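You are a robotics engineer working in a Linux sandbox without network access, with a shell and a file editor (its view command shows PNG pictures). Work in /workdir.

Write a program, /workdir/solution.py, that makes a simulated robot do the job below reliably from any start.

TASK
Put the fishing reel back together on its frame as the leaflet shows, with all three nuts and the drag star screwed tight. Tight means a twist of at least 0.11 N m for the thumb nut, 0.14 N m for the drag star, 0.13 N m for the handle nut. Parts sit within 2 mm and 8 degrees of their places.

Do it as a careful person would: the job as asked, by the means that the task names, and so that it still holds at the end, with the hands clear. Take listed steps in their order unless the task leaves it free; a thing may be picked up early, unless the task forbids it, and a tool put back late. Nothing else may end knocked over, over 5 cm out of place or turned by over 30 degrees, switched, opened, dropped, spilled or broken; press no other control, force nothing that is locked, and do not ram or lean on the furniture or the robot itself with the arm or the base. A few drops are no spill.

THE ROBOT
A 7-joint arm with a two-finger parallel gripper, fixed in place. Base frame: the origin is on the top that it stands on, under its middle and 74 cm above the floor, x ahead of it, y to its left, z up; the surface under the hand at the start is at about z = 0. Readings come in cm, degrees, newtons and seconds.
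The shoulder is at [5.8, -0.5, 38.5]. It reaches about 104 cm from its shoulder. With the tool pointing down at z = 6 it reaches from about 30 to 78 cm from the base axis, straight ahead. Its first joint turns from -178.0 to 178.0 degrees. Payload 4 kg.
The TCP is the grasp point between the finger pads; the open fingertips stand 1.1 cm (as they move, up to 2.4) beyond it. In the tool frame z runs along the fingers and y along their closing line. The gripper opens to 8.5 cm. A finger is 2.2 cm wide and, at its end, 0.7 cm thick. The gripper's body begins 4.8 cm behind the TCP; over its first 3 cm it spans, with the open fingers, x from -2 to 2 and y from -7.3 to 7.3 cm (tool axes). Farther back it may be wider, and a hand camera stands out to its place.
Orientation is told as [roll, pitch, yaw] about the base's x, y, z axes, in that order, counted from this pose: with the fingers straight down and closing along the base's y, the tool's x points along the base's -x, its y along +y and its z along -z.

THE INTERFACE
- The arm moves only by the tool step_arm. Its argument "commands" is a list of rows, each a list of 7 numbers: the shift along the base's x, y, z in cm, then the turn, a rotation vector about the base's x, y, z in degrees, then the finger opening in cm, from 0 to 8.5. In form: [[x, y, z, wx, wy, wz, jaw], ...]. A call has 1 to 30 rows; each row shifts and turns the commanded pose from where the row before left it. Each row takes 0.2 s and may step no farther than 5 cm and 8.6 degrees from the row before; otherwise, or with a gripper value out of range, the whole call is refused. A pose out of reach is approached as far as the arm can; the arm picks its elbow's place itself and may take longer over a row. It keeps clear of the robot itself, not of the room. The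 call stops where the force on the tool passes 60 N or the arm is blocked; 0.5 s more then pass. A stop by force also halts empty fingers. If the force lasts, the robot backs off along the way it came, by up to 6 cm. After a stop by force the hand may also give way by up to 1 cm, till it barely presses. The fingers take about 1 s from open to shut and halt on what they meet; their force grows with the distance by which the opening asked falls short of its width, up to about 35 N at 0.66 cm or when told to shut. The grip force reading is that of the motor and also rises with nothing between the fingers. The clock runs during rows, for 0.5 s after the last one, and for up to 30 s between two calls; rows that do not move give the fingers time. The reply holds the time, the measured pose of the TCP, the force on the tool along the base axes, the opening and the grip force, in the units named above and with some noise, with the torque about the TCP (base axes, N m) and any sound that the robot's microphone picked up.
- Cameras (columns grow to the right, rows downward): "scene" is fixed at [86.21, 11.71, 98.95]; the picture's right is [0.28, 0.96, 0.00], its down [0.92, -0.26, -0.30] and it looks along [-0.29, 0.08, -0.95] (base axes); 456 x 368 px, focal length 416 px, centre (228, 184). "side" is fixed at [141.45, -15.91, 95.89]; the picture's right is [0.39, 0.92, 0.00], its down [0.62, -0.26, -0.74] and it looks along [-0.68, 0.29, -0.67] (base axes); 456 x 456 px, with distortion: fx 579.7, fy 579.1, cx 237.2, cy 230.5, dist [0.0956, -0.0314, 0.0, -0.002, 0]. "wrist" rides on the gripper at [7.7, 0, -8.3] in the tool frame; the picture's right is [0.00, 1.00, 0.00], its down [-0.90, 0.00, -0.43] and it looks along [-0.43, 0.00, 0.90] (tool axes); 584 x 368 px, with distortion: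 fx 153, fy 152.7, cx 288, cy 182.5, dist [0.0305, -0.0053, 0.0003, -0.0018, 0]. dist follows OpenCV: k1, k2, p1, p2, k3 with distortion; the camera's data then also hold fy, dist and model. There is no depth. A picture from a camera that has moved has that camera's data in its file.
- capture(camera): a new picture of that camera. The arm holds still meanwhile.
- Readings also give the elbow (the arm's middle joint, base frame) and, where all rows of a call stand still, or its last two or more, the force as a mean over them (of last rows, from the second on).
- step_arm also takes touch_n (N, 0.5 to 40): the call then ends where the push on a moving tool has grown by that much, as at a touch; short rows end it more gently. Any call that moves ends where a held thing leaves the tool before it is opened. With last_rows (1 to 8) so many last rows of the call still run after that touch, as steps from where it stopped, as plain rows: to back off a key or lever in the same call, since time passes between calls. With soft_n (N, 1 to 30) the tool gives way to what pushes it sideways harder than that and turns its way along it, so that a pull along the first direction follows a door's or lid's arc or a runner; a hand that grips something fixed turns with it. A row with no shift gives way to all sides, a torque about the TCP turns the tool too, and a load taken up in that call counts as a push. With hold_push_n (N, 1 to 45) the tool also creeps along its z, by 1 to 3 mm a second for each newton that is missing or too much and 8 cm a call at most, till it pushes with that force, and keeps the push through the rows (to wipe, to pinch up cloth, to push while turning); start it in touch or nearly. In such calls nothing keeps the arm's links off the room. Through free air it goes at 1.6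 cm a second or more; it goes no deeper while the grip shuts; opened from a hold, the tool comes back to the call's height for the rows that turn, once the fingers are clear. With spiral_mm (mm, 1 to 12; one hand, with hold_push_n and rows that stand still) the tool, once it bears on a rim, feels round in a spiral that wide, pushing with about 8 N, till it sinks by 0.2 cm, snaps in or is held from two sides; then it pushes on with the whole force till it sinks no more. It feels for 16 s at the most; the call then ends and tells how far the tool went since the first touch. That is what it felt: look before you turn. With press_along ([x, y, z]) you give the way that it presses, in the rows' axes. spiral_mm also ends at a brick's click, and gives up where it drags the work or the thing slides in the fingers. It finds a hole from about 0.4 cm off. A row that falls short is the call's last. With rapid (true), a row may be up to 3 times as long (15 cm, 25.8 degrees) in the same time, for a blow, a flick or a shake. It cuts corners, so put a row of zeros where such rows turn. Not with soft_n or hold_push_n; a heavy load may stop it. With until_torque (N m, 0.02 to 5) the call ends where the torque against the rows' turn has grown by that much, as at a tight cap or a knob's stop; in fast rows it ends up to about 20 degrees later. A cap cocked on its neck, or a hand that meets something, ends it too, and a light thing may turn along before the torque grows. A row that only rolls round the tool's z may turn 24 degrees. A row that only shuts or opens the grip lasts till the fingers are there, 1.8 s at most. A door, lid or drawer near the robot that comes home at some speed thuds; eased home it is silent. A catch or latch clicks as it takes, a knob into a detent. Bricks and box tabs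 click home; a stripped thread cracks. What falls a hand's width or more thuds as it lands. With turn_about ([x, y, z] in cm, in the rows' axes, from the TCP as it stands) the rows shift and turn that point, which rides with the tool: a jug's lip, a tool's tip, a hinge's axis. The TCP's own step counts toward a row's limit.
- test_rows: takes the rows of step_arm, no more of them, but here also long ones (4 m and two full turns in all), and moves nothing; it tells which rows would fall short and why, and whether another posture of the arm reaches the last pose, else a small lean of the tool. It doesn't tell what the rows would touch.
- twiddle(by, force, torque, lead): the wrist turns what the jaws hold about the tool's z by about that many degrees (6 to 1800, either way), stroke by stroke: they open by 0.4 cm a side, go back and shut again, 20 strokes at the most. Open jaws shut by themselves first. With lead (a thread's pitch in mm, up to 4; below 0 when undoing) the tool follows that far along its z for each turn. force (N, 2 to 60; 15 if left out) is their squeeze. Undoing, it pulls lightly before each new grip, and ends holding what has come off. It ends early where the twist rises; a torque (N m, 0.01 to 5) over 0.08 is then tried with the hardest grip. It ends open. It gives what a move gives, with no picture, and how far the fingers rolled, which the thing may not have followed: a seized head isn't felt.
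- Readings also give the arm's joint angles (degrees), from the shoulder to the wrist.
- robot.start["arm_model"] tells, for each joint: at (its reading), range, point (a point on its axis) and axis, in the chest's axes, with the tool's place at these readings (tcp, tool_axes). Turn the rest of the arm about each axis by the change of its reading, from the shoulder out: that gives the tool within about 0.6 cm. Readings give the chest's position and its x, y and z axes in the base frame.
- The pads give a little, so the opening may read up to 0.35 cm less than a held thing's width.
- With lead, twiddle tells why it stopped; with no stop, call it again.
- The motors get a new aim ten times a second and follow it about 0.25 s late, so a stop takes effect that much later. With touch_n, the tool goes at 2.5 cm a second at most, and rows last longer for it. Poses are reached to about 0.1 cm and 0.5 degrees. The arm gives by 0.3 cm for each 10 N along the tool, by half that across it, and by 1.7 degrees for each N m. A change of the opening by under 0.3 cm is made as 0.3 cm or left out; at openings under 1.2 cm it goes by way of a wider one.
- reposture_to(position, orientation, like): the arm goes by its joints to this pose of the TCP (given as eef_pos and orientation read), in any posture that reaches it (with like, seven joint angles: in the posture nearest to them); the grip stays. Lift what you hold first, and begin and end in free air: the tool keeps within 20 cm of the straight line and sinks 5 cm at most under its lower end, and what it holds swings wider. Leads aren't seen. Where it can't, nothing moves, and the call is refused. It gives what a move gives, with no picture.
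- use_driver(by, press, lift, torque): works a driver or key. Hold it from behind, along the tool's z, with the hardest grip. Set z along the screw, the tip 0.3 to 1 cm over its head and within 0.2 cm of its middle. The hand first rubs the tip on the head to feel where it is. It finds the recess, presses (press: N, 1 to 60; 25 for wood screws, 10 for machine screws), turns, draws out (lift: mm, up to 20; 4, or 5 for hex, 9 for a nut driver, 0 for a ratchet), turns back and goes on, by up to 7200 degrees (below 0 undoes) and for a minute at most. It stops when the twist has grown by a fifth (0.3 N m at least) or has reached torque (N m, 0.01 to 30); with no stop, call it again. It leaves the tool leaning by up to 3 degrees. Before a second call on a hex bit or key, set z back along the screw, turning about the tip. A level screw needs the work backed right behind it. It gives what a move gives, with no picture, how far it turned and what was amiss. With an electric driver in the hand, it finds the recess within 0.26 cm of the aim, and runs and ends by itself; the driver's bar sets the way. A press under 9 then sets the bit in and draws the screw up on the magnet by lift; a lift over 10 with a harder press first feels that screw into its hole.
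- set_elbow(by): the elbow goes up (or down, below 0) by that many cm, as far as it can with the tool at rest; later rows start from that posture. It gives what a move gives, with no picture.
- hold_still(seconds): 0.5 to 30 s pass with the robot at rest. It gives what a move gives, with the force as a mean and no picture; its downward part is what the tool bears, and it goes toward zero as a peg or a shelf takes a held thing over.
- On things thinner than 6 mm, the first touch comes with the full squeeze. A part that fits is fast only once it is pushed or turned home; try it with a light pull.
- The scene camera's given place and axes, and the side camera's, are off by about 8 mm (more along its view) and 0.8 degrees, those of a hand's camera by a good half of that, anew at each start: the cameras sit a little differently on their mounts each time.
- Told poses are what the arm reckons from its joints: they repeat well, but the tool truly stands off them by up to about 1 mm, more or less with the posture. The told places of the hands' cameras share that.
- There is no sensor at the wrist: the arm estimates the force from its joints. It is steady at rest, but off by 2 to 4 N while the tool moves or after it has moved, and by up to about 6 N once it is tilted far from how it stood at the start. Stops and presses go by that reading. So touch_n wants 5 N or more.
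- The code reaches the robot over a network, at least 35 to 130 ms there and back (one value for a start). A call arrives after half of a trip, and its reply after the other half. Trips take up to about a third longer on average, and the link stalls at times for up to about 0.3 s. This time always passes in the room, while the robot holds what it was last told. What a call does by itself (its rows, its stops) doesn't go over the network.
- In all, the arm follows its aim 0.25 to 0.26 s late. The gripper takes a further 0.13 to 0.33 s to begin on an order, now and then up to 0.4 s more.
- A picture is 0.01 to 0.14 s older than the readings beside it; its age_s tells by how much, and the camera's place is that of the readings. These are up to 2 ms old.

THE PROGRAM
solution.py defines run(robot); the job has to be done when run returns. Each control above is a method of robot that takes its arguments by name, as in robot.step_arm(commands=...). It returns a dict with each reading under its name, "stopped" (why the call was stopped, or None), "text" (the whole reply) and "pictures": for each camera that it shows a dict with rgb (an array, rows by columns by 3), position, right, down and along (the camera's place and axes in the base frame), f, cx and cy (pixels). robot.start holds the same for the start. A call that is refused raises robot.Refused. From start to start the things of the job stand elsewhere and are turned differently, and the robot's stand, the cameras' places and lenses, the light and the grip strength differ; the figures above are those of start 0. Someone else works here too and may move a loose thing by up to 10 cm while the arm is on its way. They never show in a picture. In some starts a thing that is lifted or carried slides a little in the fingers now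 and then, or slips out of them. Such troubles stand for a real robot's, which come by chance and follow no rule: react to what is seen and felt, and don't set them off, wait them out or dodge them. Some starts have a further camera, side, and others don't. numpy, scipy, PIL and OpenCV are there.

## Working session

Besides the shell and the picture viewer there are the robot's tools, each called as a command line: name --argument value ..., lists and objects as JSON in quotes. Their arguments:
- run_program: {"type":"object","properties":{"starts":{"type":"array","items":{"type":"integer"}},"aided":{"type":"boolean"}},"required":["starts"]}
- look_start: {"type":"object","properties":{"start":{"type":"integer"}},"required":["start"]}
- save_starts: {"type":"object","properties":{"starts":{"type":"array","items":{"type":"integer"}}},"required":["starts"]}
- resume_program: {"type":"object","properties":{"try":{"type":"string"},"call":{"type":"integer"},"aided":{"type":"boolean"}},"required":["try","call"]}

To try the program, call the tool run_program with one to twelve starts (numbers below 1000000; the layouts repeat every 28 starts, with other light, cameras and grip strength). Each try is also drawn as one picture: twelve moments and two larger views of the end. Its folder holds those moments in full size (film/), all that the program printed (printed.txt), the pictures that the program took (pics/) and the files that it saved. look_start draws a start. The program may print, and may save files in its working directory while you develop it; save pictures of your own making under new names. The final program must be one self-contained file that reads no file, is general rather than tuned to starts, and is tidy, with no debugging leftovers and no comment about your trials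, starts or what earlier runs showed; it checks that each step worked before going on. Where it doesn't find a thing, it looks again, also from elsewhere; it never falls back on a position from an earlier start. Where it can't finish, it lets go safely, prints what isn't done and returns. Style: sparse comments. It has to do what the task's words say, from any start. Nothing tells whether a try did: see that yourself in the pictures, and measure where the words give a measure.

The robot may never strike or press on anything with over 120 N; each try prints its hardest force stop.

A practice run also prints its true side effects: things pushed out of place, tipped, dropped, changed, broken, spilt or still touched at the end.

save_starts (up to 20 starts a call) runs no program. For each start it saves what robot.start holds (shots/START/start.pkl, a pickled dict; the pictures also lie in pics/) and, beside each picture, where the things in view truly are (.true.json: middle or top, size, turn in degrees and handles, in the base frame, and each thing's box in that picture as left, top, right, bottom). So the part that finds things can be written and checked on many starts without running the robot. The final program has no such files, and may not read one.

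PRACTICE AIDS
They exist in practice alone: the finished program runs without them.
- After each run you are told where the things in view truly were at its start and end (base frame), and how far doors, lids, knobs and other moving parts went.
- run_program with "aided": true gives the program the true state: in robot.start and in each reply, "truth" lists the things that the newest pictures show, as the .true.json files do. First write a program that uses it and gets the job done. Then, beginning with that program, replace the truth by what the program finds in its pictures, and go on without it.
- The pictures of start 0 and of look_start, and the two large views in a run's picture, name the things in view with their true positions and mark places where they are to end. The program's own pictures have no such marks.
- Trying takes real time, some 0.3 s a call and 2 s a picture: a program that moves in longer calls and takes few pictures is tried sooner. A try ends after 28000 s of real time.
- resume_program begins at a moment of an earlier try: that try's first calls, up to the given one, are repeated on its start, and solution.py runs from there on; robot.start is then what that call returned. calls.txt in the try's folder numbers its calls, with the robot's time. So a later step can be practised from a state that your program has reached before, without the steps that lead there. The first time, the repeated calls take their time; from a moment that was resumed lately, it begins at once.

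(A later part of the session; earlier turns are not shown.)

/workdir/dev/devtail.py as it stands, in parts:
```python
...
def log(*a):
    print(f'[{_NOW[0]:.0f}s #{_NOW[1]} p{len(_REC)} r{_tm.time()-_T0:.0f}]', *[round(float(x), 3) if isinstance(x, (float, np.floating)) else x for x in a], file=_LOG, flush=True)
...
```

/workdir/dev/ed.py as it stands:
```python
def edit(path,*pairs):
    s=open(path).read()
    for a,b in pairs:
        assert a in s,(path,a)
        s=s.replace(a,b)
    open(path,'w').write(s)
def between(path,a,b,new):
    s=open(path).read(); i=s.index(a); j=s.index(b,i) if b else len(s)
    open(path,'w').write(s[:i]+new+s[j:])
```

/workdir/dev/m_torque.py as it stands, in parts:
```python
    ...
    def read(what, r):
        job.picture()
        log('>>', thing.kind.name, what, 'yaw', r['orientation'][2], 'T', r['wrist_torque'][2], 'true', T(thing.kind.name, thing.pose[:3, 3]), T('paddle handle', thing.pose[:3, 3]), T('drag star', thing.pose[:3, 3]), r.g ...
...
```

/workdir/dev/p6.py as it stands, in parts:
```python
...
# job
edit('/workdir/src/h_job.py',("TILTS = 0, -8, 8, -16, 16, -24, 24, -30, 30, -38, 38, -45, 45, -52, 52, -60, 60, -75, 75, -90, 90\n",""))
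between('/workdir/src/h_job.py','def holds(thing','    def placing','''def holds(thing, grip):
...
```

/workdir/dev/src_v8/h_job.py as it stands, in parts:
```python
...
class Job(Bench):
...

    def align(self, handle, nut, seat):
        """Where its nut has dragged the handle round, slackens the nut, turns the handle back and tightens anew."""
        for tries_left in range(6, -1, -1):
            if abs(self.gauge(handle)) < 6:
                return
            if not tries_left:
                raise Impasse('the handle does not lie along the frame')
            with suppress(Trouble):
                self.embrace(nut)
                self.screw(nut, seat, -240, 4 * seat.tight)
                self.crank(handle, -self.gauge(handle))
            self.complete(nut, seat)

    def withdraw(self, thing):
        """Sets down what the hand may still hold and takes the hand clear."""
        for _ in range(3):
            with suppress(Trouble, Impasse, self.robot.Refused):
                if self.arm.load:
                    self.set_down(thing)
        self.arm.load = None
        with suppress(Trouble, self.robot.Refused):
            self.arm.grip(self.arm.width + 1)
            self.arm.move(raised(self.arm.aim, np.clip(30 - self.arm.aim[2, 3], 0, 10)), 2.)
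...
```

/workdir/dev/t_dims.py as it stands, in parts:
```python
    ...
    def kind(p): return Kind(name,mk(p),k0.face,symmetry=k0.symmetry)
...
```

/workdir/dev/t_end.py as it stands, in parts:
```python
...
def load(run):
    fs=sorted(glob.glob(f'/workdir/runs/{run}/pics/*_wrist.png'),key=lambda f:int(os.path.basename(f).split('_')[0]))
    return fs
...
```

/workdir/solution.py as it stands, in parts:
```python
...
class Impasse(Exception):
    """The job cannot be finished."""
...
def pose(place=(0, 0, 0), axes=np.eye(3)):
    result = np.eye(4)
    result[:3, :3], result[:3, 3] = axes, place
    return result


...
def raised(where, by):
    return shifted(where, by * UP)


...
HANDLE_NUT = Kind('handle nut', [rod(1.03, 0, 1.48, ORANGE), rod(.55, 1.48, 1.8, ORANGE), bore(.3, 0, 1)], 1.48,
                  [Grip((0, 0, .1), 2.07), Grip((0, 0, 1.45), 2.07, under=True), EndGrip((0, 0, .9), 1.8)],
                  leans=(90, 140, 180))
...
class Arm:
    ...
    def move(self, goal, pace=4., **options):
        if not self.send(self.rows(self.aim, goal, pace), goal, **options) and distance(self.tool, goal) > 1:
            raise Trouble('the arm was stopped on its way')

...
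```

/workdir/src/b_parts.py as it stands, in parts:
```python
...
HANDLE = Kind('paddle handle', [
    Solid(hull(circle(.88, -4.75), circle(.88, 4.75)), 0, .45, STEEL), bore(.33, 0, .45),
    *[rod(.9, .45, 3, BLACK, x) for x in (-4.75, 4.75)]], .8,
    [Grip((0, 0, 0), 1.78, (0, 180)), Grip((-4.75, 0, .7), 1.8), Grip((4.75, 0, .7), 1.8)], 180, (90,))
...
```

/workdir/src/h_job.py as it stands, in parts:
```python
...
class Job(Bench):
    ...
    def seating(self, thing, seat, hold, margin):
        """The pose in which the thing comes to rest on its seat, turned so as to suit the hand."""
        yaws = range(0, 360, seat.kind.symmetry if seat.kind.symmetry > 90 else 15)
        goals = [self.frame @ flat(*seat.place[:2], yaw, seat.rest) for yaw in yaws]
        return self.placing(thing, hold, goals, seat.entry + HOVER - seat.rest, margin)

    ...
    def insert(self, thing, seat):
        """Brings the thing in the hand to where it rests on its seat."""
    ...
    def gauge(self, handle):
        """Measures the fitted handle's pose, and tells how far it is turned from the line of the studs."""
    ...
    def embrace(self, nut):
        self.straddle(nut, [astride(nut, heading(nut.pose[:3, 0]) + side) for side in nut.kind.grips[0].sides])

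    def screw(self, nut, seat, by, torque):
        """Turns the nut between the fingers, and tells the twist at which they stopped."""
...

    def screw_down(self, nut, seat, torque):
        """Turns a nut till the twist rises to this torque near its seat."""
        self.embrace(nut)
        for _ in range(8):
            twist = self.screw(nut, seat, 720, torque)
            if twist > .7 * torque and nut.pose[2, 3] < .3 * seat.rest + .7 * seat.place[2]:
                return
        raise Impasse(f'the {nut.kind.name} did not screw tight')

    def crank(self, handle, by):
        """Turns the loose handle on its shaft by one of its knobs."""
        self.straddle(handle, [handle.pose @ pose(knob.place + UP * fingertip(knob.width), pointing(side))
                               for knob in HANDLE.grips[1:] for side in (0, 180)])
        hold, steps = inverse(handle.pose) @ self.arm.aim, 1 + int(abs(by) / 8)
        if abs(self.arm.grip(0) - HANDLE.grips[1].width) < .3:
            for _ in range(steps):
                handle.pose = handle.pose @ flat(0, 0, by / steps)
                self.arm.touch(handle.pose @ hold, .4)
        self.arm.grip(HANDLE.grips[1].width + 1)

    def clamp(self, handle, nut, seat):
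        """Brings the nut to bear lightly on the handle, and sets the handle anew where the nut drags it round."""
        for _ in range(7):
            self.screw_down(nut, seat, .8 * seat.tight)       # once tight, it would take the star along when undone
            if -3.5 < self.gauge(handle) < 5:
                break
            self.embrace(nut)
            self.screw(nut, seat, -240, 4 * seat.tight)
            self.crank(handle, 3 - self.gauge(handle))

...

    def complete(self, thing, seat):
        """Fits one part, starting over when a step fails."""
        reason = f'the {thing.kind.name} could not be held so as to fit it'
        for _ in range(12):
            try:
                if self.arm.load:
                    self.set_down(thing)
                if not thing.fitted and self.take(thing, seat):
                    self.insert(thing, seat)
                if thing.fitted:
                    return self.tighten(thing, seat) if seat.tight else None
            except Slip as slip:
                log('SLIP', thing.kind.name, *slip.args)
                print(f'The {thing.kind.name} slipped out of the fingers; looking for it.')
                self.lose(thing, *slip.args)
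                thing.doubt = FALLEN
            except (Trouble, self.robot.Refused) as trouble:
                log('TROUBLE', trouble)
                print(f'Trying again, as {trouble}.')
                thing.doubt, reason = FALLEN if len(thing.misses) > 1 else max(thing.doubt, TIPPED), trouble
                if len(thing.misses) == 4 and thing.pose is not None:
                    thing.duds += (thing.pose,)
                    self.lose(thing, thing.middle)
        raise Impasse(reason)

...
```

run_program --starts '[234,110,220,241,242,243,244,245]' --aided true

```text
start 234: the program ran to its end; ended at 1697 s after 560 calls; force stops 0; side effects: none; picture: runs/036_start234/film.png
truly, at the start (base frame, cm): line spool middle [61.5, -9.0, 4.1], turned -152.0 degrees; bridge plate middle [16.8, -22.3, 3.7], turned -128.0 degrees; pinion middle [44.8, -20.1, 0.7], turned -19.0 degrees; main gear middle [52.3, -13.5, 0.5], turned 49.0 degrees; drag washer middle [40.2, -30.3, 1.7], turned 68.0 degrees; drag sleeve middle [39.1, -2.5, 1.4], turned 1.0 degrees; side cover middle [61.4, 9.4, 1.9], turned -49.0 degrees; paddle handle middle [67.6, 20.9, 1.6], turned 84.0 degrees; thumb nut middle [58.2, 24.4, 0.8], turned 32.0 degrees; thumb nut middle [74.8, 33.3, 0.8], turned 124.0 degrees; drag star middle [77.6, 0.4, 0.5], turned -61.0 degrees; handle nut middle [41.5, -12.0, 0.9], turned 91.0 degrees; leaflet middle [34.6, 24.8, 13.3], turned 53.0 degrees
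truly, at the end (base frame, cm): line spool middle [50.2, -0.7, 6.6], turned -107.0 degrees; bridge plate middle [50.5, -0.9, 12.1], turned 44.0 degrees; pinion middle [50.2, -0.8, 9.6], turned -35.0 degrees; main gear middle [52.1, -2.6, 9.4], turned 32.0 degrees; drag washer middle [52.0, -2.6, 10.1], turned 106.0 degrees; drag sleeve middle [52.1, -2.6, 11.6], turned 14.0 degrees; side cover middle [50.5, -1.0, 10.7], turned 45.0 degrees; paddle handle middle [52.2, -2.7, 15.5], turned 48.0 degrees; thumb nut middle [47.3, -2.8, 12.0], turned -41.0 degrees; thumb nut middle [52.3, 2.2, 12.0], turned 102.0 degrees; drag star middle [52.1, -2.6, 13.5], turned -60.0 degrees; handle nut middle [52.1, -2.6, 15.3], turned 68.0 degrees; leaflet middle [34.6, 24.8, 13.3], turned 53.0 degrees; spool block middle [31.1, -8.5, 0.7], turned 45.0 degrees
Trying again, as the paddle handle has moved.
The reel is assembled, with its nuts and the drag star tight.

start 110: the program ran to its end; ended at 1581 s after 556 calls; force stops 0; side effects: none; picture: runs/036_start110/film.png
truly, at the start (base frame, cm): line spool middle [64.1, 30.0, 4.1], turned -136.0 degrees; bridge plate middle [50.1, 29.8, 3.7], turned 134.0 degrees; pinion middle [66.0, 13.8, 0.7], turned 113.0 degrees; main gear middle [63.6, 2.1, 0.5], turned 62.0 degrees; drag washer middle [69.4, 34.3, 1.7], turned -139.0 degrees; drag sleeve middle [67.4, 18.2, 1.4], turned -128.0 degrees; side cover middle [31.8, -20.0, 1.9], turned 132.0 degrees; paddle handle middle [14.9, 6.1, 1.6], turned -50.0 degrees; thumb nut middle [43.3, 17.4, 0.8], turned 141.0 degrees; thumb nut middle [44.2, 11.9, 0.8], turned 23.0 degrees; drag star middle [45.3, -1.7, 0.5], turned 49.0 degrees; handle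 nut middle [59.6, 20.9, 0.9], turned -138.0 degrees
truly, at the end (base frame, cm): line spool middle [55.9, 7.7, 6.6], turned -136.0 degrees; bridge plate middle [55.6, 8.0, 12.1], turned -135.0 degrees; pinion middle [55.9, 7.7, 9.6], turned 8.0 degrees; main gear middle [54.0, 9.7, 9.4], turned 27.0 degrees; drag washer middle [54.0, 9.6, 10.1], turned -179.0 degrees; drag sleeve middle [54.0, 9.6, 11.6], turned -128.0 degrees; side cover middle [55.6, 8.1, 10.7], turned -135.0 degrees; paddle handle middle [53.9, 9.6, 15.5], turned -132.0 degrees; thumb nut middle [58.8, 9.9, 12.0], turned 98.0 degrees; thumb nut middle [53.8, 4.8, 12.0], turned 16.0 degrees; drag star middle [54.0, 9.6, 13.5], turned 61.0 degrees; handle nut middle [54.0, 9.6, 15.3], turned -164.0 degrees; washer peg middle [69.4, 34.3, 1.1], turned -139.0 degrees; spool block middle [75.0, 15.6, 0.7], turned -135.0 degrees
The reel is assembled, with its nuts and the drag star tight.

start 220: the program ran to its end; ended at 1708 s after 581 calls; force stops 0; side effects: none; picture: runs/036_start220/film.png
truly, at the start (base frame, cm): line spool middle [52.5, 48.5, 4.1], turned -167.0 degrees; bridge plate middle [16.9, 22.6, 3.7], turned -15.0 degrees; pinion middle [36.2, 34.2, 0.7], turned -88.0 degrees; main gear middle [25.6, 63.8, 0.5], turned -130.0 degrees; drag washer middle [38.1, 59.2, 1.7], turned -107.0 degrees; drag sleeve middle [31.0, 13.5, 1.4], turned -165.0 degrees; side cover middle [45.1, 26.6, 1.9], turned 138.0 degrees; paddle handle middle [30.8, -6.3, 1.6], turned 104.0 degrees; thumb nut middle [14.3, 9.1, 0.8], turned -29.0 degrees; thumb nut middle [35.8, 0.1, 0.8], turned 120.0 degrees; drag star middle [17.2, -4.7, 0.5], turned 149.0 degrees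; handle nut middle [20.3, 39.4, 0.9], turned -44.0 degrees; spool block middle [42.0, 44.0, 0.7], turned -90.0 degrees; leaflet middle [65.8, 18.1, 13.3], turned -89.0 degrees; washer peg middle [38.1, 59.2, 1.1], turned -107.0 degrees
truly, at the end (base frame, cm): line spool middle [34.0, 24.9, 6.6], turned -137.0 degrees; bridge plate middle [33.7, 25.0, 12.1], turned -90.0 degrees; pinion middle [34.1, 25.0, 9.6], turned -120.0 degrees; main gear middle [31.3, 25.0, 9.4], turned 155.0 degrees; drag washer middle [31.4, 25.0, 10.1], turned 148.0 degrees; drag sleeve middle [31.3, 25.0, 11.6], turned -137.0 degrees; side cover middle [33.6, 25.0, 10.7], turned -91.0 degrees; paddle handle middle [31.3, 25.1, 15.5], turned -107.0 degrees; thumb nut middle [34.6, 21.5, 12.0], turned 35.0 degrees; thumb nut middle [34.6, 28.6, 12.0], turned 137.0 degrees; drag star middle [31.3, 25.0, 13.5], turned -165.0 degrees; handle nut middle [31.3, 25.0, 15.3], turned -110.0 degrees; spool block middle [42.0, 44.0, 0.7], turned -90.0 degrees
Stopped: the handle does not lie along the frame. Not done: the handle.

start 241: the program ran to its end; ended at 1656 s after 564 calls; force stops 0; side effects: none; picture: runs/036_start241/film.png
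truly, at the start (base frame, cm): line spool middle [62.8, 49.3, 4.1], turned -149.0 degrees; bridge plate middle [78.5, 19.4, 3.7], turned 41.0 degrees; pinion middle [40.0, 21.1, 0.7], turned -94.0 degrees; main gear middle [40.3, 47.8, 0.5], turned -77.0 degrees; drag washer middle [78.2, 47.7, 1.7], turned 143.0 degrees; drag sleeve middle [10.4, 37.9, 1.4], turned 81.0 degrees; side cover middle [30.0, 52.2, 1.9], turned -69.0 degrees; paddle handle middle [28.7, 31.1, 1.6], turned 175.0 degrees; thumb nut middle [27.0, 41.1, 0.8], turned 22.0 degrees; thumb nut middle [13.1, 48.7, 0.8], turned 175.0 degrees; drag star middle [3.9, 43.8, 0.5], turned 116.0 degrees; handle nut middle [60.3, 35.5, 0.9], turned -136.0 degrees
truly, at the end (base frame, cm): line spool middle [45.0, 36.0, 6.6], turned -164.0 degrees; bridge plate middle [45.0, 36.5, 12.1], turned 180.0 degrees; pinion middle [45.0, 36.1, 9.6], turned -63.0 degrees; main gear middle [45.0, 38.8, 9.4], turned -48.0 degrees; drag washer middle [45.0, 38.9, 10.1], turned 57.0 degrees; drag sleeve middle [45.0, 38.8, 11.6], turned 20.0 degrees; side cover middle [45.0, 36.4, 10.7], turned 179.0 degrees; paddle handle middle [45.0, 38.7, 15.5], turned -177.0 degrees; thumb nut middle [48.5, 35.4, 12.0], turned -64.0 degrees; thumb nut middle [41.4, 35.4, 12.0], turned 110.0 degrees; drag star middle [45.0, 38.8, 13.5], turned 30.0 degrees; handle nut middle [45.0, 38.8, 15.3], turned -129.0 degrees; leaflet middle [41.7, 4.1, 13.3], turned -174.0 degrees; spool block middle [64.0, 28.0, 0.7], turned -180.0 degrees
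Trying again, as the bridge plate did not go on.
The reel is assembled, with its nuts and the drag star tight.

start 242: the program ran to its end; ended at 1753 s after 591 calls; force stops 0; side effects: none; picture: runs/036_start242/film.png
truly, at the start (base frame, cm): line spool middle [33.6, 16.5, 4.1], turned 96.0 degrees; bridge plate middle [16.3, 40.7, 3.7], turned -159.0 degrees; pinion middle [53.5, 9.0, 0.7], turned 127.0 degrees; main gear middle [39.8, 29.4, 0.5], turned 69.0 degrees; drag washer middle [27.7, 26.9, 1.7], turned 8.0 degrees; drag sleeve middle [57.4, 21.6, 1.4], turned -125.0 degrees; side cover middle [68.3, 17.8, 1.9], turned 128.0 degrees; paddle handle middle [67.6, 45.6, 1.6], turned -163.0 degrees; thumb nut middle [80.1, 24.0, 0.8], turned 6.0 degrees; thumb nut middle [47.7, 21.8, 0.8], turned -142.0 degrees; drag star middle [83.6, 35.0, 0.5], turned 44.0 degrees; handle nut middle [56.1, 41.1, 0.9], turned 104.0 degrees; spool block middle [36.0, 37.0, 0.7], turned 0.0 degrees; washer peg middle [27.7, 26.9, 1.1], turned 8.0 degrees; leaflet middle [60.9, 63.3, 13.3], turned 0.0 degrees
truly, at the end (base frame, cm): line spool middle [55.1, 29.0, 6.6], turned 81.0 degrees; bridge plate middle [55.1, 28.6, 12.1], turned 0.0 degrees; pinion middle [55.1, 28.9, 9.6], turned -93.0 degrees; main gear middle [55.1, 26.3, 9.4], turned 114.0 degrees; drag washer middle [55.1, 26.3, 10.1], turned 16.0 degrees; drag sleeve middle [55.1, 26.3, 11.6], turned -111.0 degrees; side cover middle [55.0, 28.6, 10.7], turned -1.0 degrees; paddle handle middle [55.1, 26.2, 15.5], turned -178.0 degrees; thumb nut middle [51.4, 29.6, 12.0], turned -51.0 degrees; thumb nut middle [58.5, 29.6, 12.0], turned -91.0 degrees; drag star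 middle [55.1, 26.3, 13.5], turned 75.0 degrees; handle nut middle [55.1, 26.3, 15.3], turned 52.0 degrees; spool block middle [36.0, 37.0, 0.7], turned 0.0 degrees; washer peg middle [27.7, 26.9, 1.1], turned 8.0 degrees
Trying again, as the pinion has moved.
The reel is assembled, with its nuts and the drag star tight.

start 243: the program ran to its end; ended at 1657 s after 565 calls; force stops 0; side effects: none; picture: runs/036_start243/film.png
truly, at the start (base frame, cm): line spool middle [20.0, 34.0, 4.6], turned 12.0 degrees; bridge plate middle [2.6, 42.6, 3.7], turned 116.0 degrees; pinion middle [30.6, 29.3, 0.7], turned 97.0 degrees; main gear middle [34.5, 21.5, 0.5], turned -74.0 degrees; drag washer middle [17.4, 18.0, 1.7], turned -37.0 degrees; drag sleeve middle [39.0, 49.0, 1.4], turned -22.0 degrees; side cover middle [51.3, 46.3, 1.9], turned 163.0 degrees; paddle handle middle [53.8, 19.9, 1.6], turned 141.0 degrees; thumb nut middle [42.5, 42.7, 0.8], turned 83.0 degrees; thumb nut middle [57.0, 30.9, 0.8], turned 56.0 degrees; drag star middle [64.7, 23.9, 0.5], turned 161.0 degrees; handle nut middle [25.2, 49.0, 0.9], turned -29.0 degrees
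truly, at the end (base frame, cm): line spool middle [40.0, 34.0, 6.6], turned -45.0 degrees; bridge plate middle [40.0, 33.6, 12.1], turned 0.0 degrees; pinion middle [40.0, 34.0, 9.6], turned 53.0 degrees; main gear middle [40.0, 31.3, 9.4], turned -18.0 degrees; drag washer middle [39.9, 31.4, 10.1], turned -27.0 degrees; drag sleeve middle [40.0, 31.3, 11.6], turned -37.0 degrees; side cover middle [40.0, 33.6, 10.7], turned 0.0 degrees; paddle handle middle [40.0, 31.3, 15.5], turned -180.0 degrees; thumb nut middle [36.5, 34.6, 12.0], turned 120.0 degrees; thumb nut middle [43.6, 34.6, 12.0], turned 44.0 degrees; drag star middle [40.0, 31.3, 13.5], turned 180.0 degrees; handle nut middle [40.0, 31.3, 15.3], turned -83.0 degrees; spool block middle [20.0, 34.0, 0.7], turned 12.0 degrees; washer peg middle [17.4, 18.0, 1.1], turned -37.0 degrees; leaflet middle [40.0, 63.9, 13.3], turned 0.0 degrees
Trying again, as the side cover slid in the fingers.
The reel is assembled, with its nuts and the drag star tight.

start 244: the program ran to its end; ended at 1990 s after 681 calls; force stops 0; side effects: none; picture: runs/036_start244/film.png
truly, at the start (base frame, cm): line spool middle [43.6, 57.4, 4.1], turned -136.0 degrees; bridge plate middle [18.9, 29.5, 3.7], turned 10.0 degrees; pinion middle [44.8, 32.6, 0.7], turned 22.0 degrees; main gear middle [33.5, 45.2, 0.5], turned -62.0 degrees; drag washer middle [22.4, 49.1, 1.7], turned -109.0 degrees; drag sleeve middle [25.2, 15.1, 1.4], turned 16.0 degrees; side cover middle [43.4, 0.8, 1.9], turned 60.0 degrees; paddle handle middle [34.4, 12.5, 1.6], turned -3.0 degrees; thumb nut middle [37.4, 37.2, 0.8], turned 39.0 degrees; thumb nut middle [36.9, -14.4, 0.8], turned -58.0 degrees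; drag star middle [28.3, -0.1, 0.5], turned 79.0 degrees; handle nut middle [46.4, 27.4, 0.9], turned 77.0 degrees; leaflet middle [63.2, 37.5, 13.3], turned -80.0 degrees; spool block middle [42.0, 44.0, 0.7], turned -90.0 degrees
truly, at the end (base frame, cm): line spool middle [34.0, 25.0, 6.6], turned -121.0 degrees; bridge plate middle [33.6, 25.0, 12.1], turned -89.0 degrees; pinion middle [34.0, 25.0, 9.6], turned -54.0 degrees; main gear middle [31.2, 24.9, 9.4], turned -119.0 degrees; drag washer middle [31.3, 24.9, 10.1], turned 150.0 degrees; drag sleeve middle [31.3, 24.9, 11.6], turned 46.0 degrees; side cover middle [33.7, 25.0, 10.7], turned -90.0 degrees; paddle handle middle [31.2, 25.0, 15.5], turned 83.0 degrees; thumb nut middle [34.6, 28.6, 12.0], turned -7.0 degrees; thumb nut middle [34.6, 21.5, 12.0], turned 22.0 degrees; drag star middle [31.3, 25.0, 13.5], turned 135.0 degrees; handle nut middle [31.3, 25.0, 15.3], turned -166.0 degrees; washer peg middle [22.4, 49.1, 1.1], turned -109.0 degrees; spool block middle [42.0, 44.0, 0.7], turned -90.0 degrees
The paddle handle slipped out of the fingers; looking for it.
The reel is assembled, with its nuts and the drag star tight.

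start 245: the program ran to its end; ended at 1670 s after 545 calls; force stops 0; side effects: none; picture: runs/036_start245/film.png
truly, at the start (base frame, cm): line spool middle [53.9, 25.4, 4.1], turned -11.0 degrees; bridge plate middle [18.4, 23.0, 3.7], turned -159.0 degrees; pinion middle [45.4, 8.7, 0.7], turned -121.0 degrees; main gear middle [50.8, 0.4, 0.5], turned -54.0 degrees; drag washer middle [29.2, 11.6, 1.7], turned 12.0 degrees; drag sleeve middle [71.9, 9.9, 1.4], turned 3.0 degrees; side cover middle [75.0, 21.1, 1.9], turned 85.0 degrees; paddle handle middle [87.9, 3.7, 1.6], turned 138.0 degrees; thumb nut middle [68.5, 1.6, 0.8], turned 15.0 degrees; thumb nut middle [78.7, 8.3, 0.8], turned -146.0 degrees; drag star middle [75.5, -13.0, 0.5], turned 18.0 degrees; handle nut middle [62.0, 24.3, 0.9], turned -5.0 degrees; leaflet middle [52.0, 44.0, 13.3], turned 3.0 degrees; spool block middle [36.0, 22.0, 0.7], turned 0.0 degrees; washer peg middle [29.2, 11.6, 1.1], turned 12.0 degrees
truly, at the end (base frame, cm): line spool middle [55.0, 13.9, 6.6], turned -26.0 degrees; bridge plate middle [55.0, 13.6, 12.1], turned 1.0 degrees; pinion middle [55.0, 13.9, 9.6], turned -164.0 degrees; main gear middle [55.0, 11.2, 9.4], turned -117.0 degrees; drag washer middle [55.1, 11.2, 10.1], turned -74.0 degrees; drag sleeve middle [55.1, 11.2, 11.6], turned 3.0 degrees; side cover middle [55.0, 13.6, 10.7], turned 0.0 degrees; paddle handle middle [55.0, 11.2, 15.5], turned 3.0 degrees; thumb nut middle [58.6, 14.6, 12.0], turned -7.0 degrees; thumb nut middle [51.5, 14.6, 12.0], turned -173.0 degrees; drag star middle [55.1, 11.3, 13.5], turned 45.0 degrees; handle nut middle [55.1, 11.3, 15.3], turned -61.0 degrees; leaflet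 middle [52.0, 44.0, 13.3], turned 3.0 degrees; spool block middle [36.0, 22.0, 0.7], turned 0.0 degrees; washer peg middle [29.2, 11.6, 1.1], turned 12.0 degrees
Trying again, as the main gear has moved.
The reel is assembled, with its nuts and the drag star tight.
```

```bash
cd /workdir; for d in runs/036_*; do echo == $d; grep -E '>>|HANDLE' $d/log.txt | sed -E 's/^\[[^]]*\] //; s/HANDLE \[[^]]*\]/   G/; s/\(1[35]\.[0-9], /(/g' | grep -v "rolled 720.0 twist 0.00 .*XX" | cut -c1-150; done
```

```text
== runs/036_start110
   G 0.393 3
>> by 720 torque 0.10 rolled 720.0 twist 0.00 handle (-135.0) nut (-145.0) star (61.0) frame -134.8
>> by 720 torque 0.10 rolled 720.0 twist 0.00 handle (-135.0) nut (-144.0) star (61.0) frame -134.8
>> by 720 torque 0.10 rolled 683.0 twist 0.10 handle (-135.0) nut (-133.0) star (61.0) frame -134.8
   G 0.301 3
>> by -240 torque 0.52 rolled -240.0 twist 0.00 handle (-135.0) nut (107.0) star (61.0) frame -134.8
   G 0.386 3
>> cranked handle (-132.0) nut (107.0) star (61.0) frame -134.8
>> by 720 torque 0.10 rolled 241.0 twist 0.10 handle (-132.0) nut (-134.0) star (61.0) frame -134.8
   G 3.779 3
>> by 720 torque 0.21 rolled 48.0 twist 0.21 handle (-132.0) nut (-153.0) star (61.0) frame -134.8
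>> by 40 torque 0.33 rolled 40.0 twist 0.00 handle (-132.0) nut (-163.0) star (61.0) frame -134.8
>> by 40 torque 0.33 rolled 40.0 twist 0.00 handle (-132.0) nut (-164.0) star (61.0) frame -134.8
>> by 40 torque 0.33 rolled 40.0 twist 0.00 handle (-132.0) nut (-164.0) star (61.0) frame -134.8
   G 3.341 3
== runs/036_start220
   G 0.009 3
   G 0.04 3
>> by 720 torque 0.10 rolled 720.0 twist 0.00 handle (-90.0) nut (-72.0) star (-165.0) frame -90.0
>> by 720 torque 0.10 rolled 720.0 twist 0.00 handle (-90.0) nut (-72.0) star (-165.0) frame -90.0
>> by 720 torque 0.10 rolled 684.0 twist 0.10 handle (-90.0) nut (-50.0) star (-165.0) frame -90.0
   G -0.018 3
>> by -240 torque 0.52 rolled -240.0 twist 0.00 handle (-90.0) nut (-171.0) star (-165.0) frame -90.0
   G 0.04 3
>> cranked handle (-88.0) nut (-171.0) star (-165.0) frame -90.0
>> by 720 torque 0.10 rolled 235.0 twist 0.10 handle (-88.0) nut (-53.0) star (-165.0) frame -90.0
   G 1.7 3
>> by 720 torque 0.21 rolled 29.0 twist 0.21 handle (-107.0) nut (-69.0) star (-165.0) frame -90.0
>> by 40 torque 0.33 rolled 17.0 twist 0.33 handle (-107.0) nut (-97.0) star (-165.0) frame -90.0
>> by 40 torque 0.33 rolled 2.0 twist 0.33 handle (-107.0) nut (-104.0) star (-165.0) frame -90.0
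>> by 40 torque 0.33 rolled 1.0 twist 0.33 handle (-107.0) nut (-110.0) star (-165.0) frame -90.0
   G -17.156 3
== runs/036_start234
   G 0.255 3
>> by 720 torque 0.10 rolled 720.0 twist 0.00 handle (45.0) nut (106.0) star (-60.0) frame 44.9
>> by 720 torque 0.10 rolled 720.0 twist 0.00 handle (45.0) nut (106.0) star (-60.0) frame 44.9
>> by 720 torque 0.10 rolled 682.0 twist 0.10 handle (45.0) nut (129.0) star (-60.0) frame 44.9
   G 0.272 3
>> by -240 torque 0.52 rolled -240.0 twist 0.00 handle (45.0) nut (10.0) star (-60.0) frame 44.9
   G 0.355 3
>> cranked handle (49.0) nut (10.0) star (-60.0) frame 44.9
>> by 720 torque 0.10 rolled 223.0 twist 0.10 handle (49.0) nut (129.0) star (-60.0) frame 44.9
   G 3.546 3
>> by 720 torque 0.21 rolled 32.0 twist 0.21 handle (48.0) nut (103.0) star (-60.0) frame 44.9
>> by 40 torque 0.33 rolled 40.0 twist 0.00 handle (48.0) nut (77.0) star (-60.0) frame 44.9
>> by 40 torque 0.33 rolled 2.0 twist 0.33 handle (48.0) nut (74.0) star (-60.0) frame 44.9
>> by 40 torque 0.33 rolled 2.0 twist 0.33 handle (48.0) nut (68.0) star (-60.0) frame 44.9
   G 2.761 3
== runs/036_start241
   G -0.06 3
>> by 720 torque 0.10 rolled 720.0 twist 0.00 handle (-180.0) nut (-122.0) star (31.0) frame -179.8
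>> by 720 torque 0.10 rolled 720.0 twist 0.00 handle (-180.0) nut (-124.0) star (31.0) frame -179.8
>> by 720 torque 0.10 rolled 683.0 twist 0.10 handle (-180.0) nut (-101.0) star (31.0) frame -179.8
   G -0.019 3
>> by -240 torque 0.52 rolled -240.0 twist 0.00 handle (-180.0) nut (140.0) star (31.0) frame -179.8
   G 0.033 3
>> cranked handle (-177.0) nut (140.0) star (31.0) frame -179.8
>> by 720 torque 0.10 rolled 240.0 twist 0.10 handle (-177.0) nut (-102.0) star (31.0) frame -179.8
   G 3.294 3
>> by 720 torque 0.21 rolled 11.0 twist 0.21 handle (-177.0) nut (-122.0) star (31.0) frame -179.8
>> by 40 torque 0.33 rolled 40.0 twist 0.00 handle (-177.0) nut (-128.0) star (30.0) frame -179.8
>> by 40 torque 0.33 rolled 40.0 twist 0.00 handle (-177.0) nut (-129.0) star (31.0) frame -179.8
>> by 40 torque 0.33 rolled 40.0 twist 0.00 handle (-177.0) nut (-129.0) star (30.0) frame -179.8
   G 2.935 3
== runs/036_start242
   G -0.35 3
>> by 720 torque 0.10 rolled 720.0 twist 0.00 handle (180.0) nut (89.0) star (75.0) frame -0.1
>> by 720 torque 0.10 rolled 720.0 twist 0.00 handle (180.0) nut (91.0) star (75.0) frame -0.1
>> by 720 torque 0.10 rolled 685.0 twist 0.10 handle (180.0) nut (111.0) star (75.0) frame -0.1
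   G -0.215 3
>> by -240 torque 0.52 rolled -240.0 twist 0.00 handle (180.0) nut (-9.0) star (75.0) frame -0.1
   G -0.205 3
>> cranked handle (-177.0) nut (-9.0) star (75.0) frame -0.1
>> by 720 torque 0.10 rolled 235.0 twist 0.10 handle (-177.0) nut (111.0) star (75.0) frame -0.1
   G 3.098 3
>> by 720 torque 0.21 rolled 17.0 twist 0.21 handle (-177.0) nut (89.0) star (75.0) frame -0.1
>> by 40 torque 0.33 rolled 40.0 twist 0.00 handle (-178.0) nut (64.0) star (75.0) frame -0.1
>> by 40 torque 0.33 rolled 2.0 twist 0.33 handle (-178.0) nut (58.0) star (75.0) frame -0.1
>> by 40 torque 0.33 rolled 1.0 twist 0.33 handle (-178.0) nut (52.0) star (75.0) frame -0.1
   G 2.486 3
== runs/036_start243
   G 0.734 3
>> by 720 torque 0.10 rolled 720.0 twist 0.00 handle (-179.0) nut (-58.0) star (-180.0) frame 0.1
>> by 720 torque 0.10 rolled 720.0 twist 0.00 handle (-179.0) nut (-57.0) star (-180.0) frame 0.1
>> by 720 torque 0.10 rolled 682.0 twist 0.10 handle (-179.0) nut (-37.0) star (-180.0) frame 0.1
   G 0.67 3
>> by -240 torque 0.52 rolled -240.0 twist 0.00 handle (-179.0) nut (-157.0) star (-180.0) frame 0.1
   G 0.716 3
>> cranked handle (-179.0) nut (-157.0) star (-180.0) frame 0.1
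>> by 720 torque 0.10 rolled 235.0 twist 0.10 handle (-179.0) nut (-36.0) star (-180.0) frame 0.1
   G 1.209 3
>> by 720 torque 0.21 rolled 27.0 twist 0.21 handle (-179.0) nut (-60.0) star (-180.0) frame 0.1
>> by 40 torque 0.33 rolled 40.0 twist 0.00 handle (-179.0) nut (-73.0) star (180.0) frame 0.1
>> by 40 torque 0.33 rolled 40.0 twist 0.00 handle (-179.0) nut (-82.0) star (180.0) frame 0.1
>> by 40 torque 0.33 rolled 40.0 twist 0.00 handle (-180.0) nut (-83.0) star (180.0) frame 0.1
   G 0.591 3
== runs/036_start244
   G 0.204 3
>> by 720 torque 0.10 rolled 720.0 twist 0.00 handle (90.0) nut (-117.0) star (135.0) frame -90.1
>> by 720 torque 0.10 rolled 720.0 twist 0.00 handle (90.0) nut (-117.0) star (135.0) frame -90.1
>> by 720 torque 0.10 rolled 685.0 twist 0.10 handle (90.0) nut (-91.0) star (135.0) frame -90.1
   G 0.301 3
>> by -240 torque 0.52 rolled -240.0 twist 0.00 handle (90.0) nut (148.0) star (135.0) frame -90.1
   G 0.263 3
>> cranked handle (94.0) nut (148.0) star (135.0) frame -90.1
>> by 720 torque 0.10 rolled 234.0 twist 0.10 handle (94.0) nut (-95.0) star (135.0) frame -90.1
   G 3.854 3
>> by 720 torque 0.21 rolled 27.0 twist 0.21 handle (83.0) nut (-123.0) star (135.0) frame -90.1
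>> by 40 torque 0.33 rolled 27.0 twist 0.33 handle (83.0) nut (-150.0) star (135.0) frame -90.1
>> by 40 torque 0.33 rolled 2.0 twist 0.33 handle (83.0) nut (-161.0) star (135.0) frame -90.1
>> by 40 torque 0.33 rolled 2.0 twist 0.33 handle (83.0) nut (-166.0) star (135.0) frame -90.1
   G -7.0 3
== runs/036_start245
   G 0.005 3
>> by 720 torque 0.10 rolled 720.0 twist 0.00 handle (0.0) nut (-21.0) star (45.0) frame -0.0
>> by 720 torque 0.10 rolled 720.0 twist 0.00 handle (0.0) nut (-21.0) star (45.0) frame -0.0
>> by 720 torque 0.10 rolled 685.0 twist 0.10 handle (0.0) nut (2.0) star (46.0) frame -0.0
   G 0.154 3
>> by -240 torque 0.52 rolled -240.0 twist 0.00 handle (0.0) nut (-118.0) star (45.0) frame -0.0
   G 0.075 3
>> cranked handle (4.0) nut (-118.0) star (45.0) frame -0.0
>> by 720 torque 0.10 rolled 229.0 twist 0.10 handle (4.0) nut (-3.0) star (46.0) frame -0.0
   G 3.882 3
>> by 720 torque 0.21 rolled 11.0 twist 0.21 handle (4.0) nut (-21.0) star (45.0) frame -0.0
>> by 40 torque 0.33 rolled 40.0 twist 0.00 handle (3.0) nut (-50.0) star (45.0) frame -0.0
>> by 40 torque 0.33 rolled 11.0 twist 0.33 handle (3.0) nut (-55.0) star (45.0) frame -0.0
>> by 40 torque 0.33 rolled 2.0 twist 0.33 handle (3.0) nut (-61.0) star (45.0) frame -0.0
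   G 3.052 3
```

```bash
cd /workdir; cat > dev/t_lobe.py <<'PY'
import glob,re,numpy as np
rows=[]
for d in sorted(glob.glob('runs/0[23][0-9]_start*')):
    try: L=open(d+'/log.txt').read().split('\n')
    except: continue
    cal=[l for l in L if 'calibrated' in l]
    if not cal: continue
    fy=float(re.search(r'\] (-?[\d.]+) leaflet',cal[-1])[1]); fxy=re.findall(r'\[[^]]*\]',cal[-1])[2]
    k=[i for i,l in enumerate(L) if 'foot drag star' in l]
    n=[i for i,l in enumerate(L) if 'twiddled handle nut' in l]
    if not k or not n: continue
    o=[l for l in L[:k[-1]] if ' o [' in l][-1]
    yaw=float(re.search(r' o \[[^]]*, (-?[\d.]+)\]',o)[1])
    H=[(i,l) for i,l in enumerate(L) if '] HANDLE' in l]
    def val(l):
        m=re.search(r'HANDLE (\[[^]]*\] )?(-?[\d.]+)',l); return float(m[2]), m[1]
    after=[val(l) for i,l in H if i>n[0]]; before=[val(l) for i,l in H if i<n[0]]
    if not after: continue
    b=before[-1] if before else (0,None)
    a=after[-1] if '036' in d else after[0]
    if '036' in d: b=after[-2]
    rows.append((round((yaw-fy+7)%60-7), round(a[0]-b[0],1), d[5:], fxy, round(fy), b[1]))
for r in sorted(rows): print(*r)
PY
python dev/t_lobe.py
```

```text
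Traceback (most recent call last):
  File "/workdir/dev/t_lobe.py", line 8, in <module>
    fy=float(re.search(r'\] (-?[\d.]+) leaflet',cal[-1])[1]); fxy=re.findall(r'\[[^]]*\]',cal[-1])[2]
             ~~~~~~~~~~~~~~~~~~~~~~~~~~~~~~~~~~~~~~~~~~~^^^
TypeError: 'NoneType' object is not subscriptable
```

```bash
cd /workdir; sed -i "s/    if not cal: continue/    if not cal or not re.search(r'\\\\] (-?[\\\\d.]+) leaflet',cal[-1]): continue/" dev/t_lobe.py; python dev/t_lobe.py
```

```text
0 -0.9 031_start224 [50.02 28.92] 0 [-0.05 -0.05 -0.09] 
0 -0.6 030_start215 [39.93 34.04] 0 [-0.05 -0.01 -0.07] 
0 -0.6 036_start243 [39.95 33.99] 0 [ 0.01  0.01 -0.12] 
0 -0.5 030_start208 [44.92 29.  ] 0 [-0.04  0.06 -0.12] 
0 -0.5 030_start210 [49.99 34.01] 0 [-0.06 -0.03 -0.12] 
0 -0.5 031_start230 [57.22 -6.39] 135 [-0.03  0.   -0.08] 
0 -0.5 032_start221 [49.95  8.89] 0 [-0.03  0.04 -0.15] 
0 -0.5 032_start236 [44.97 28.96] 0 [-0.02  0.01 -0.08] 
0 -0.4 031_start225 [33.95 24.99] -90 [ 0.02 -0.05 -0.1 ] 
0 -0.4 031_start231 [40.06 33.97] 0 [-0.03  0.01 -0.03] 
0 -0.3 029_start203 [40.07 33.99] 0 None
0 -0.2 032_start227 [44.9  35.98] -180 [-0.07  0.01 -0.14] 
0 0.3 029_start196 [49.94 29.  ] 0 None
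15 -11.3 032_start234 [50.24 -0.66] 45 [-0.01 -0.08 -0.18] 
15 -1.4 032_start238 [50.08 33.96] 0 [-0.03  0.06 -0.06] 
15 -0.8 031_start222 [55.83  7.82] -135 [ 0.06 -0.03 -0.15] 
15 -0.8 036_start234 [50.24 -0.66] 45 [-0.06 -0.03 -0.17] 
15 -0.7 032_start228 [50.24 -0.68] 45 [ 0.06 -0.04 -0.15] 
15 -0.6 036_start242 [55.14 28.97] 0 [ 0.02 -0.05 -0.06] 
15 -0.4 036_start110 [55.85  7.69] -135 [ 0.07  0.02 -0.19] 
15 1.0 029_start206 [50.27 -0.55] 45 None
29 -0.2 032_start237 [40.02 33.93] 0 [ 0.04  0.   -0.07] 
30 -2.2 030_start212 [50.01 34.07] 0 [-0.05  0.03 -0.14] 
30 -1.2 029_start204 [40.05 33.96] 0 None
30 -0.9 030_start209 [40.03 34.01] 0 [ 0.04  0.04 -0.03] 
30 -0.9 032_start239 [49.91 23.99] 0 [-0.02  0.05 -0.18] 
30 -0.8 030_start213 [45.23 36.11] -180 [-0.02  0.01 -0.15] 
30 -0.8 030_start214 [54.88 28.97] 0 [-0.02 -0.03 -0.14] 
30 -0.8 030_start219 [50.25 -6.35] 135 [ 0.06  0.01 -0.07] 
30 -0.7 030_start218 [44.98 28.86] 0 [-0.   -0.07 -0.11] 
30 -0.6 031_start229 [45.05 29.02] 0 [-0.03  0.1  -0.15] 
30 -0.5 032_start233 [57.29 13.55] 45 [-0.03  0.05 -0.2 ] 
30 -0.5 032_start240 [49.97 33.94] 0 [-0.06 -0.05 -0.12] 
30 -0.4 030_start211 [49.91 23.88] 0 [-0.01 -0.01 -0.09] 
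30 -0.4 036_start241 [45.06 36.09] -180 [-0.03  0.04 -0.23] 
30 -0.2 032_start232 [39.91 33.96] 0 [-0.06 -0.   -0.03] 
44 -0.8 030_start216 [34.04 25.  ] -90 [ 0.03 -0.03 -0.05] 
45 -18.9 036_start220 [34.   24.98] -90 [ 0.02  0.01 -0.15] 
45 -10.9 036_start244 [34.08 24.96] -90 [ 0.07  0.09 -0.17] 
45 -4.3 031_start220 [34.01 24.98] -90 [ 0.01  0.01 -0.11] 
45 -0.8 031_start223 [62.97 14.87] -135 [-0.06  0.02 -0.15] 
45 -0.8 036_start245 [54.95 13.91] 0 [-0.02 -0.02 -0.07] 
45 -0.7 031_start226 [44.95 33.98] 0 [-0.    0.06 -0.03] 
45 -0.5 030_start217 [55.04 14.01] 0 [ 0.01  0.04 -0.06] 
45 -0.3 029_start207 [54.88 28.98] 0 None
45 0.1 032_start235 [55.1  28.92] 0 [ 0.07  0.01 -0.12] 
```

```bash
cd /workdir; python - <<'PY'
import sys; sys.path.insert(0,'dev')
from ed import *
p='src/h_job.py'
between(p,'    def screw_down(self, nut, seat, torque):','    def crank(self, handle, by):','''    def screw_down(self, nut, seat):
        """Turns a nut till it is tight near its seat."""
        self.embrace(nut)
        for _ in range(8):
            twist = self.screw(nut, seat, 720, 1.6 * seat.tight)
            if twist > 1.1 * seat.tight and nut.pose[2, 3] < .3 * seat.rest + .7 * seat.place[2]:
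                return
        raise Impasse(f'the {nut.kind.name} did not screw tight')

''')
between(p,'    def clamp(self, handle, nut, seat):','    def complete(self, thing, seat):','''    def align(self, handle, nut, seat):
        """Where its nut has dragged the handle round, slackens the nut, turns the handle back and tightens anew."""
        for _ in range(6):
            self.arm.move(raised(self.arm.aim, 4), 1.)
            skew = self.gauge(handle)
            self.embrace(nut)
            if abs(skew) < 5:
                break
            self.screw(nut, seat, -240, 4 * seat.tight)
            self.crank(handle, 2 - self.gauge(handle))
            self.screw_down(nut, seat)

    def tighten(self, nut, seat):
        """Screws a nut down, then nips it up well beyond what is asked."""
        self.screw_down(nut, seat)
        if nut.kind is HANDLE_NUT:      # once nipped up, it would take the star along when undone
            self.align(self.handle, nut, seat)
        for _ in range(3):
            self.screw(nut, seat, 40, 2.5 * seat.tight)
        self.arm.move(raised(self.arm.aim, 4), 1.)

''')
edit(p,("        yaws = range(0, 360, seat.kind.symmetry if seat.kind.symmetry > 90 else 15)\n",
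        "        yaws = range(0, 360, seat.kind.symmetry or 15)      # the star, too: a lobe then backs each arm of the handle\n"))
PY
grep -n "symmetry" src/*.py | cut -c1-170; dev/final.sh; awk 'length>120' solution.py; wc -l solution.py; grep -nE "\b(log|tag)\(|_tb|open\(|pickle|truth" solution.py; python -m pyflakes solution.py; cat src/e_fit.py | sed -n 1,60p
```

```text
src/b_parts.py:83:    symmetry is the turn after which it looks the same, and leans are the other ways in which it may rest."""
src/b_parts.py:88:    symmetry: int = 0
src/b_parts.py:106:        return range(0, 360 if lean % 180 else self.symmetry or 1, step)
src/b_parts.py:141:    2.2, symmetry=180)
src/b_parts.py:172:BLOCK = Kind('spool block', [Solid(rectangle(7, 7), 0, 1.4, WOOD), bore(.5, 0, 1.4)], 1.4, symmetry=90)
src/b_parts.py:174:           .8, symmetry=90)
src/b_parts.py:175:PEGGED = Kind('washer on its peg', PEG.solids + [rod(1.4, 1.5, 1.8, DARK)], .8, symmetry=90)
src/b_parts.py:177:                                                         for s in SPOOL.solids[1:]], 6.2, symmetry=90)
src/e_fit.py:99:    moves = moves or SLIDES + TURN * bool(kind.symmetry or abs(where[2, 2]) < .998)
src/f_search.py:122:    turns = range(0, 360, 45) if kind.symmetry == 360 or lean % 180 else [0]
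src/f_search.py:282:    tumbled = [centred(kind, axes, place) for axes in Rotation.random(40 + kind.symmetry, random_state=0).as_matrix()]
src/h_job.py:106:        yaws = range(0, 360, seat.kind.symmetry or 15)      # the star, too: a lobe then backs each arm of the handle
src/h_job.py:247:        moves = [(*UP, 0, 0, 0), (*tool[:3, 1], 0, 0, 0)] + TURN * bool(thing.kind.symmetry)
1896 solution.py
657:    r, g, b = np.moveaxis(np.log(np.maximum(colour, 0) + .03) - .03, -1, 0)
1172:    sums, weights = np.log(.1) * .4, .4
1178:        sums, weights = sums + weight * np.log(signs + .1), weights + weight

# ---------------------------------------------------------------- fitting shapes to pictures

FINE = 4
BLUR = .85
CONTRAST = (np.eye(3) - .55 / 3).astype('f4')      # shadows change lightness, so colour counts for more
SLIDES = [(1, 0, 0, 0, 0, 0), (0, 1, 0, 0, 0, 0)]
RISE = [(0, 0, 1, 0, 0, 0)]
TIPS = [(0, 0, 0, 1, 0, 0), (0, 0, 0, 0, 1, 0)]
TURN = [(0, 0, 0, 0, 0, 1)]


def coverage(view, kind, where, window, blur=BLUR):
    """For each pixel of the window, the share of the ground and of each colour's level and steep faces."""
    low, size = window
    pixels = ((view.project(apply(where, kind.ends)) - low + .5) * FINE - .5) * 16
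    pixels = np.clip(pixels, -2e5, 2e5).round().astype('i4')
    eye, lying, faces = apply(inverse(where), view.place)[2], int(abs(where[2, 2]) < .75), []
    for solid in kind.solids:
        count, label = len(solid.outline), 1 + 2 * kind.colours.index(solid.colour)
        both, pixels = pixels[:2 * count], pixels[2 * count:]
        nearness = -abs(eye - np.clip(eye, solid.bottom, solid.top))
        if not solid.hole:
            faces.append((nearness, 0, label + 1 - lying, cv2.convexHull(both)))
        if nearness:
            faces.append((nearness, 1 + solid.hole, label + lying, both[count:] if eye > solid.top else both[:count]))
    labels = np.zeros(size[::-1] * FINE, 'u1')
    for _, _, label, outline in sorted(faces, key=lambda face: face[:2]):
        cv2.fillConvexPoly(labels, outline, label, shift=4)
    shares = [cv2.resize(cv2.compare(labels, label, cv2.CMP_EQ), tuple(size), interpolation=cv2.INTER_AREA)
              for label in range(len(kind.palette))]
    return cv2.GaussianBlur(np.dstack(shares).astype('f4') / 255, (0, 0), blur)


def nudged(where, move):
    """The pose shifted, and turned about its own origin."""
    return pose(where[:3, 3] + move[:3], spin(move[3:]) @ where[:3, :3])


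def displacement(kind, a, b):
    """How far the points of a thing are apart at most between two of its poses."""
    return np.linalg.norm(apply(a, kind.ends) - apply(b, kind.ends), axis=1).max()


class Patch:
    """The pixels of a view on and round a thing, with the colours that explain them best."""

    def __init__(self, view, kind, where, usable=None, ring=2.5, blur=BLUR):
        self.view, self.kind, self.where, self.blur = view, kind, where, blur
        outline = view.project(apply(where, kind.ends))
        limits = np.array(view.colour.shape[1::-1])
        low = np.clip(np.floor(outline.min(0) - ring - 3), 0, limits - 2).astype(int)
        high = np.clip(np.ceil(outline.max(0) + ring + 3), low + 2, limits).astype(int)
        self.window = low, high - low
        crop = np.s_[low[1]:high[1], low[0]:high[0]]
        shares = coverage(view, kind, where, self.window, blur)
        outside = cv2.distanceTransform((shares[..., 0] > .5).astype('u1'), cv2.DIST_L2, 3)
        weights = np.clip(ring + 1 - outside, 0, 1) * (view.clear if usable is None else usable)[crop]
        self.chosen = weights > 0
        self.weights, self.shares = weights[self.chosen], shares[self.chosen]
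python3.13: No module named pyflakes
```

```bash
cd /workdir; export OMP_NUM_THREADS=1; cat dev/t_plan.py | head -40; python - <<'PY'
import pickle
d=pickle.load(open('/workdir/dev/frames.pkl','rb')); print(type(d), len(d)); k=list(d)[0] if isinstance(d,dict) else 0; print(k, d[k])
PY
ls shots | head -40 | tr '\n' ' '
```

```text
exec(open('/workdir/dev/load.py').read())
log=lambda *a:None
for d in sys.argv[1:] or DATA:
    r=Run(d); i=int(d[9:]); j=Job(Fake(i)); j.frame,j.leaflet=r.x['frame'],r.x['leaflet']
    T=[]
    for x in r.rec[9:15]:
        for t in x['truth']:
            if not any(u['name']==t['name'] and np.linalg.norm(np.subtract(u['centre'],t['centre']))<1 for u in T): T.append(t)
    for t in T:
        if t['name'] in KINDS: next(h for h in j.things if h.kind is KINDS[t['name']] and h.pose is None).pose=true_pose(t)
    out=[]
    for seat,th in zip(SEATS,j.things):
        t0=time.time(); G=j.grasps(th); t1=time.time(); g=next((g for g in G if g.direct and j.seating(th,seat,g.hold,.1) is not None),None); t2=time.time()
        h=g or (G[0] if G else None)
        out.append(f"{seat.kind.name.split()[-1]}:"+('NONE' if not G else f"{np.degrees(np.arccos(-h.hold[2,2])):.0f}{'' if g else 'S'}")+(f'({t1-t0:.0f}+{t2-t1:.0f}s)' if t2-t0>3 else ''))
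        th.pose=j.frame@pose(seat.place); th.fitted=True
    print(i,' '.join(out),flush=True)
<class 'list'> 28
0 (0.297, np.float64(50.0), np.float64(29.5), 0)
0 1 10 11 12 13 14 15 16 17 18 19 2 20 21 22 23 24 25 26 27 3 4 5 6 7 8 9 
```

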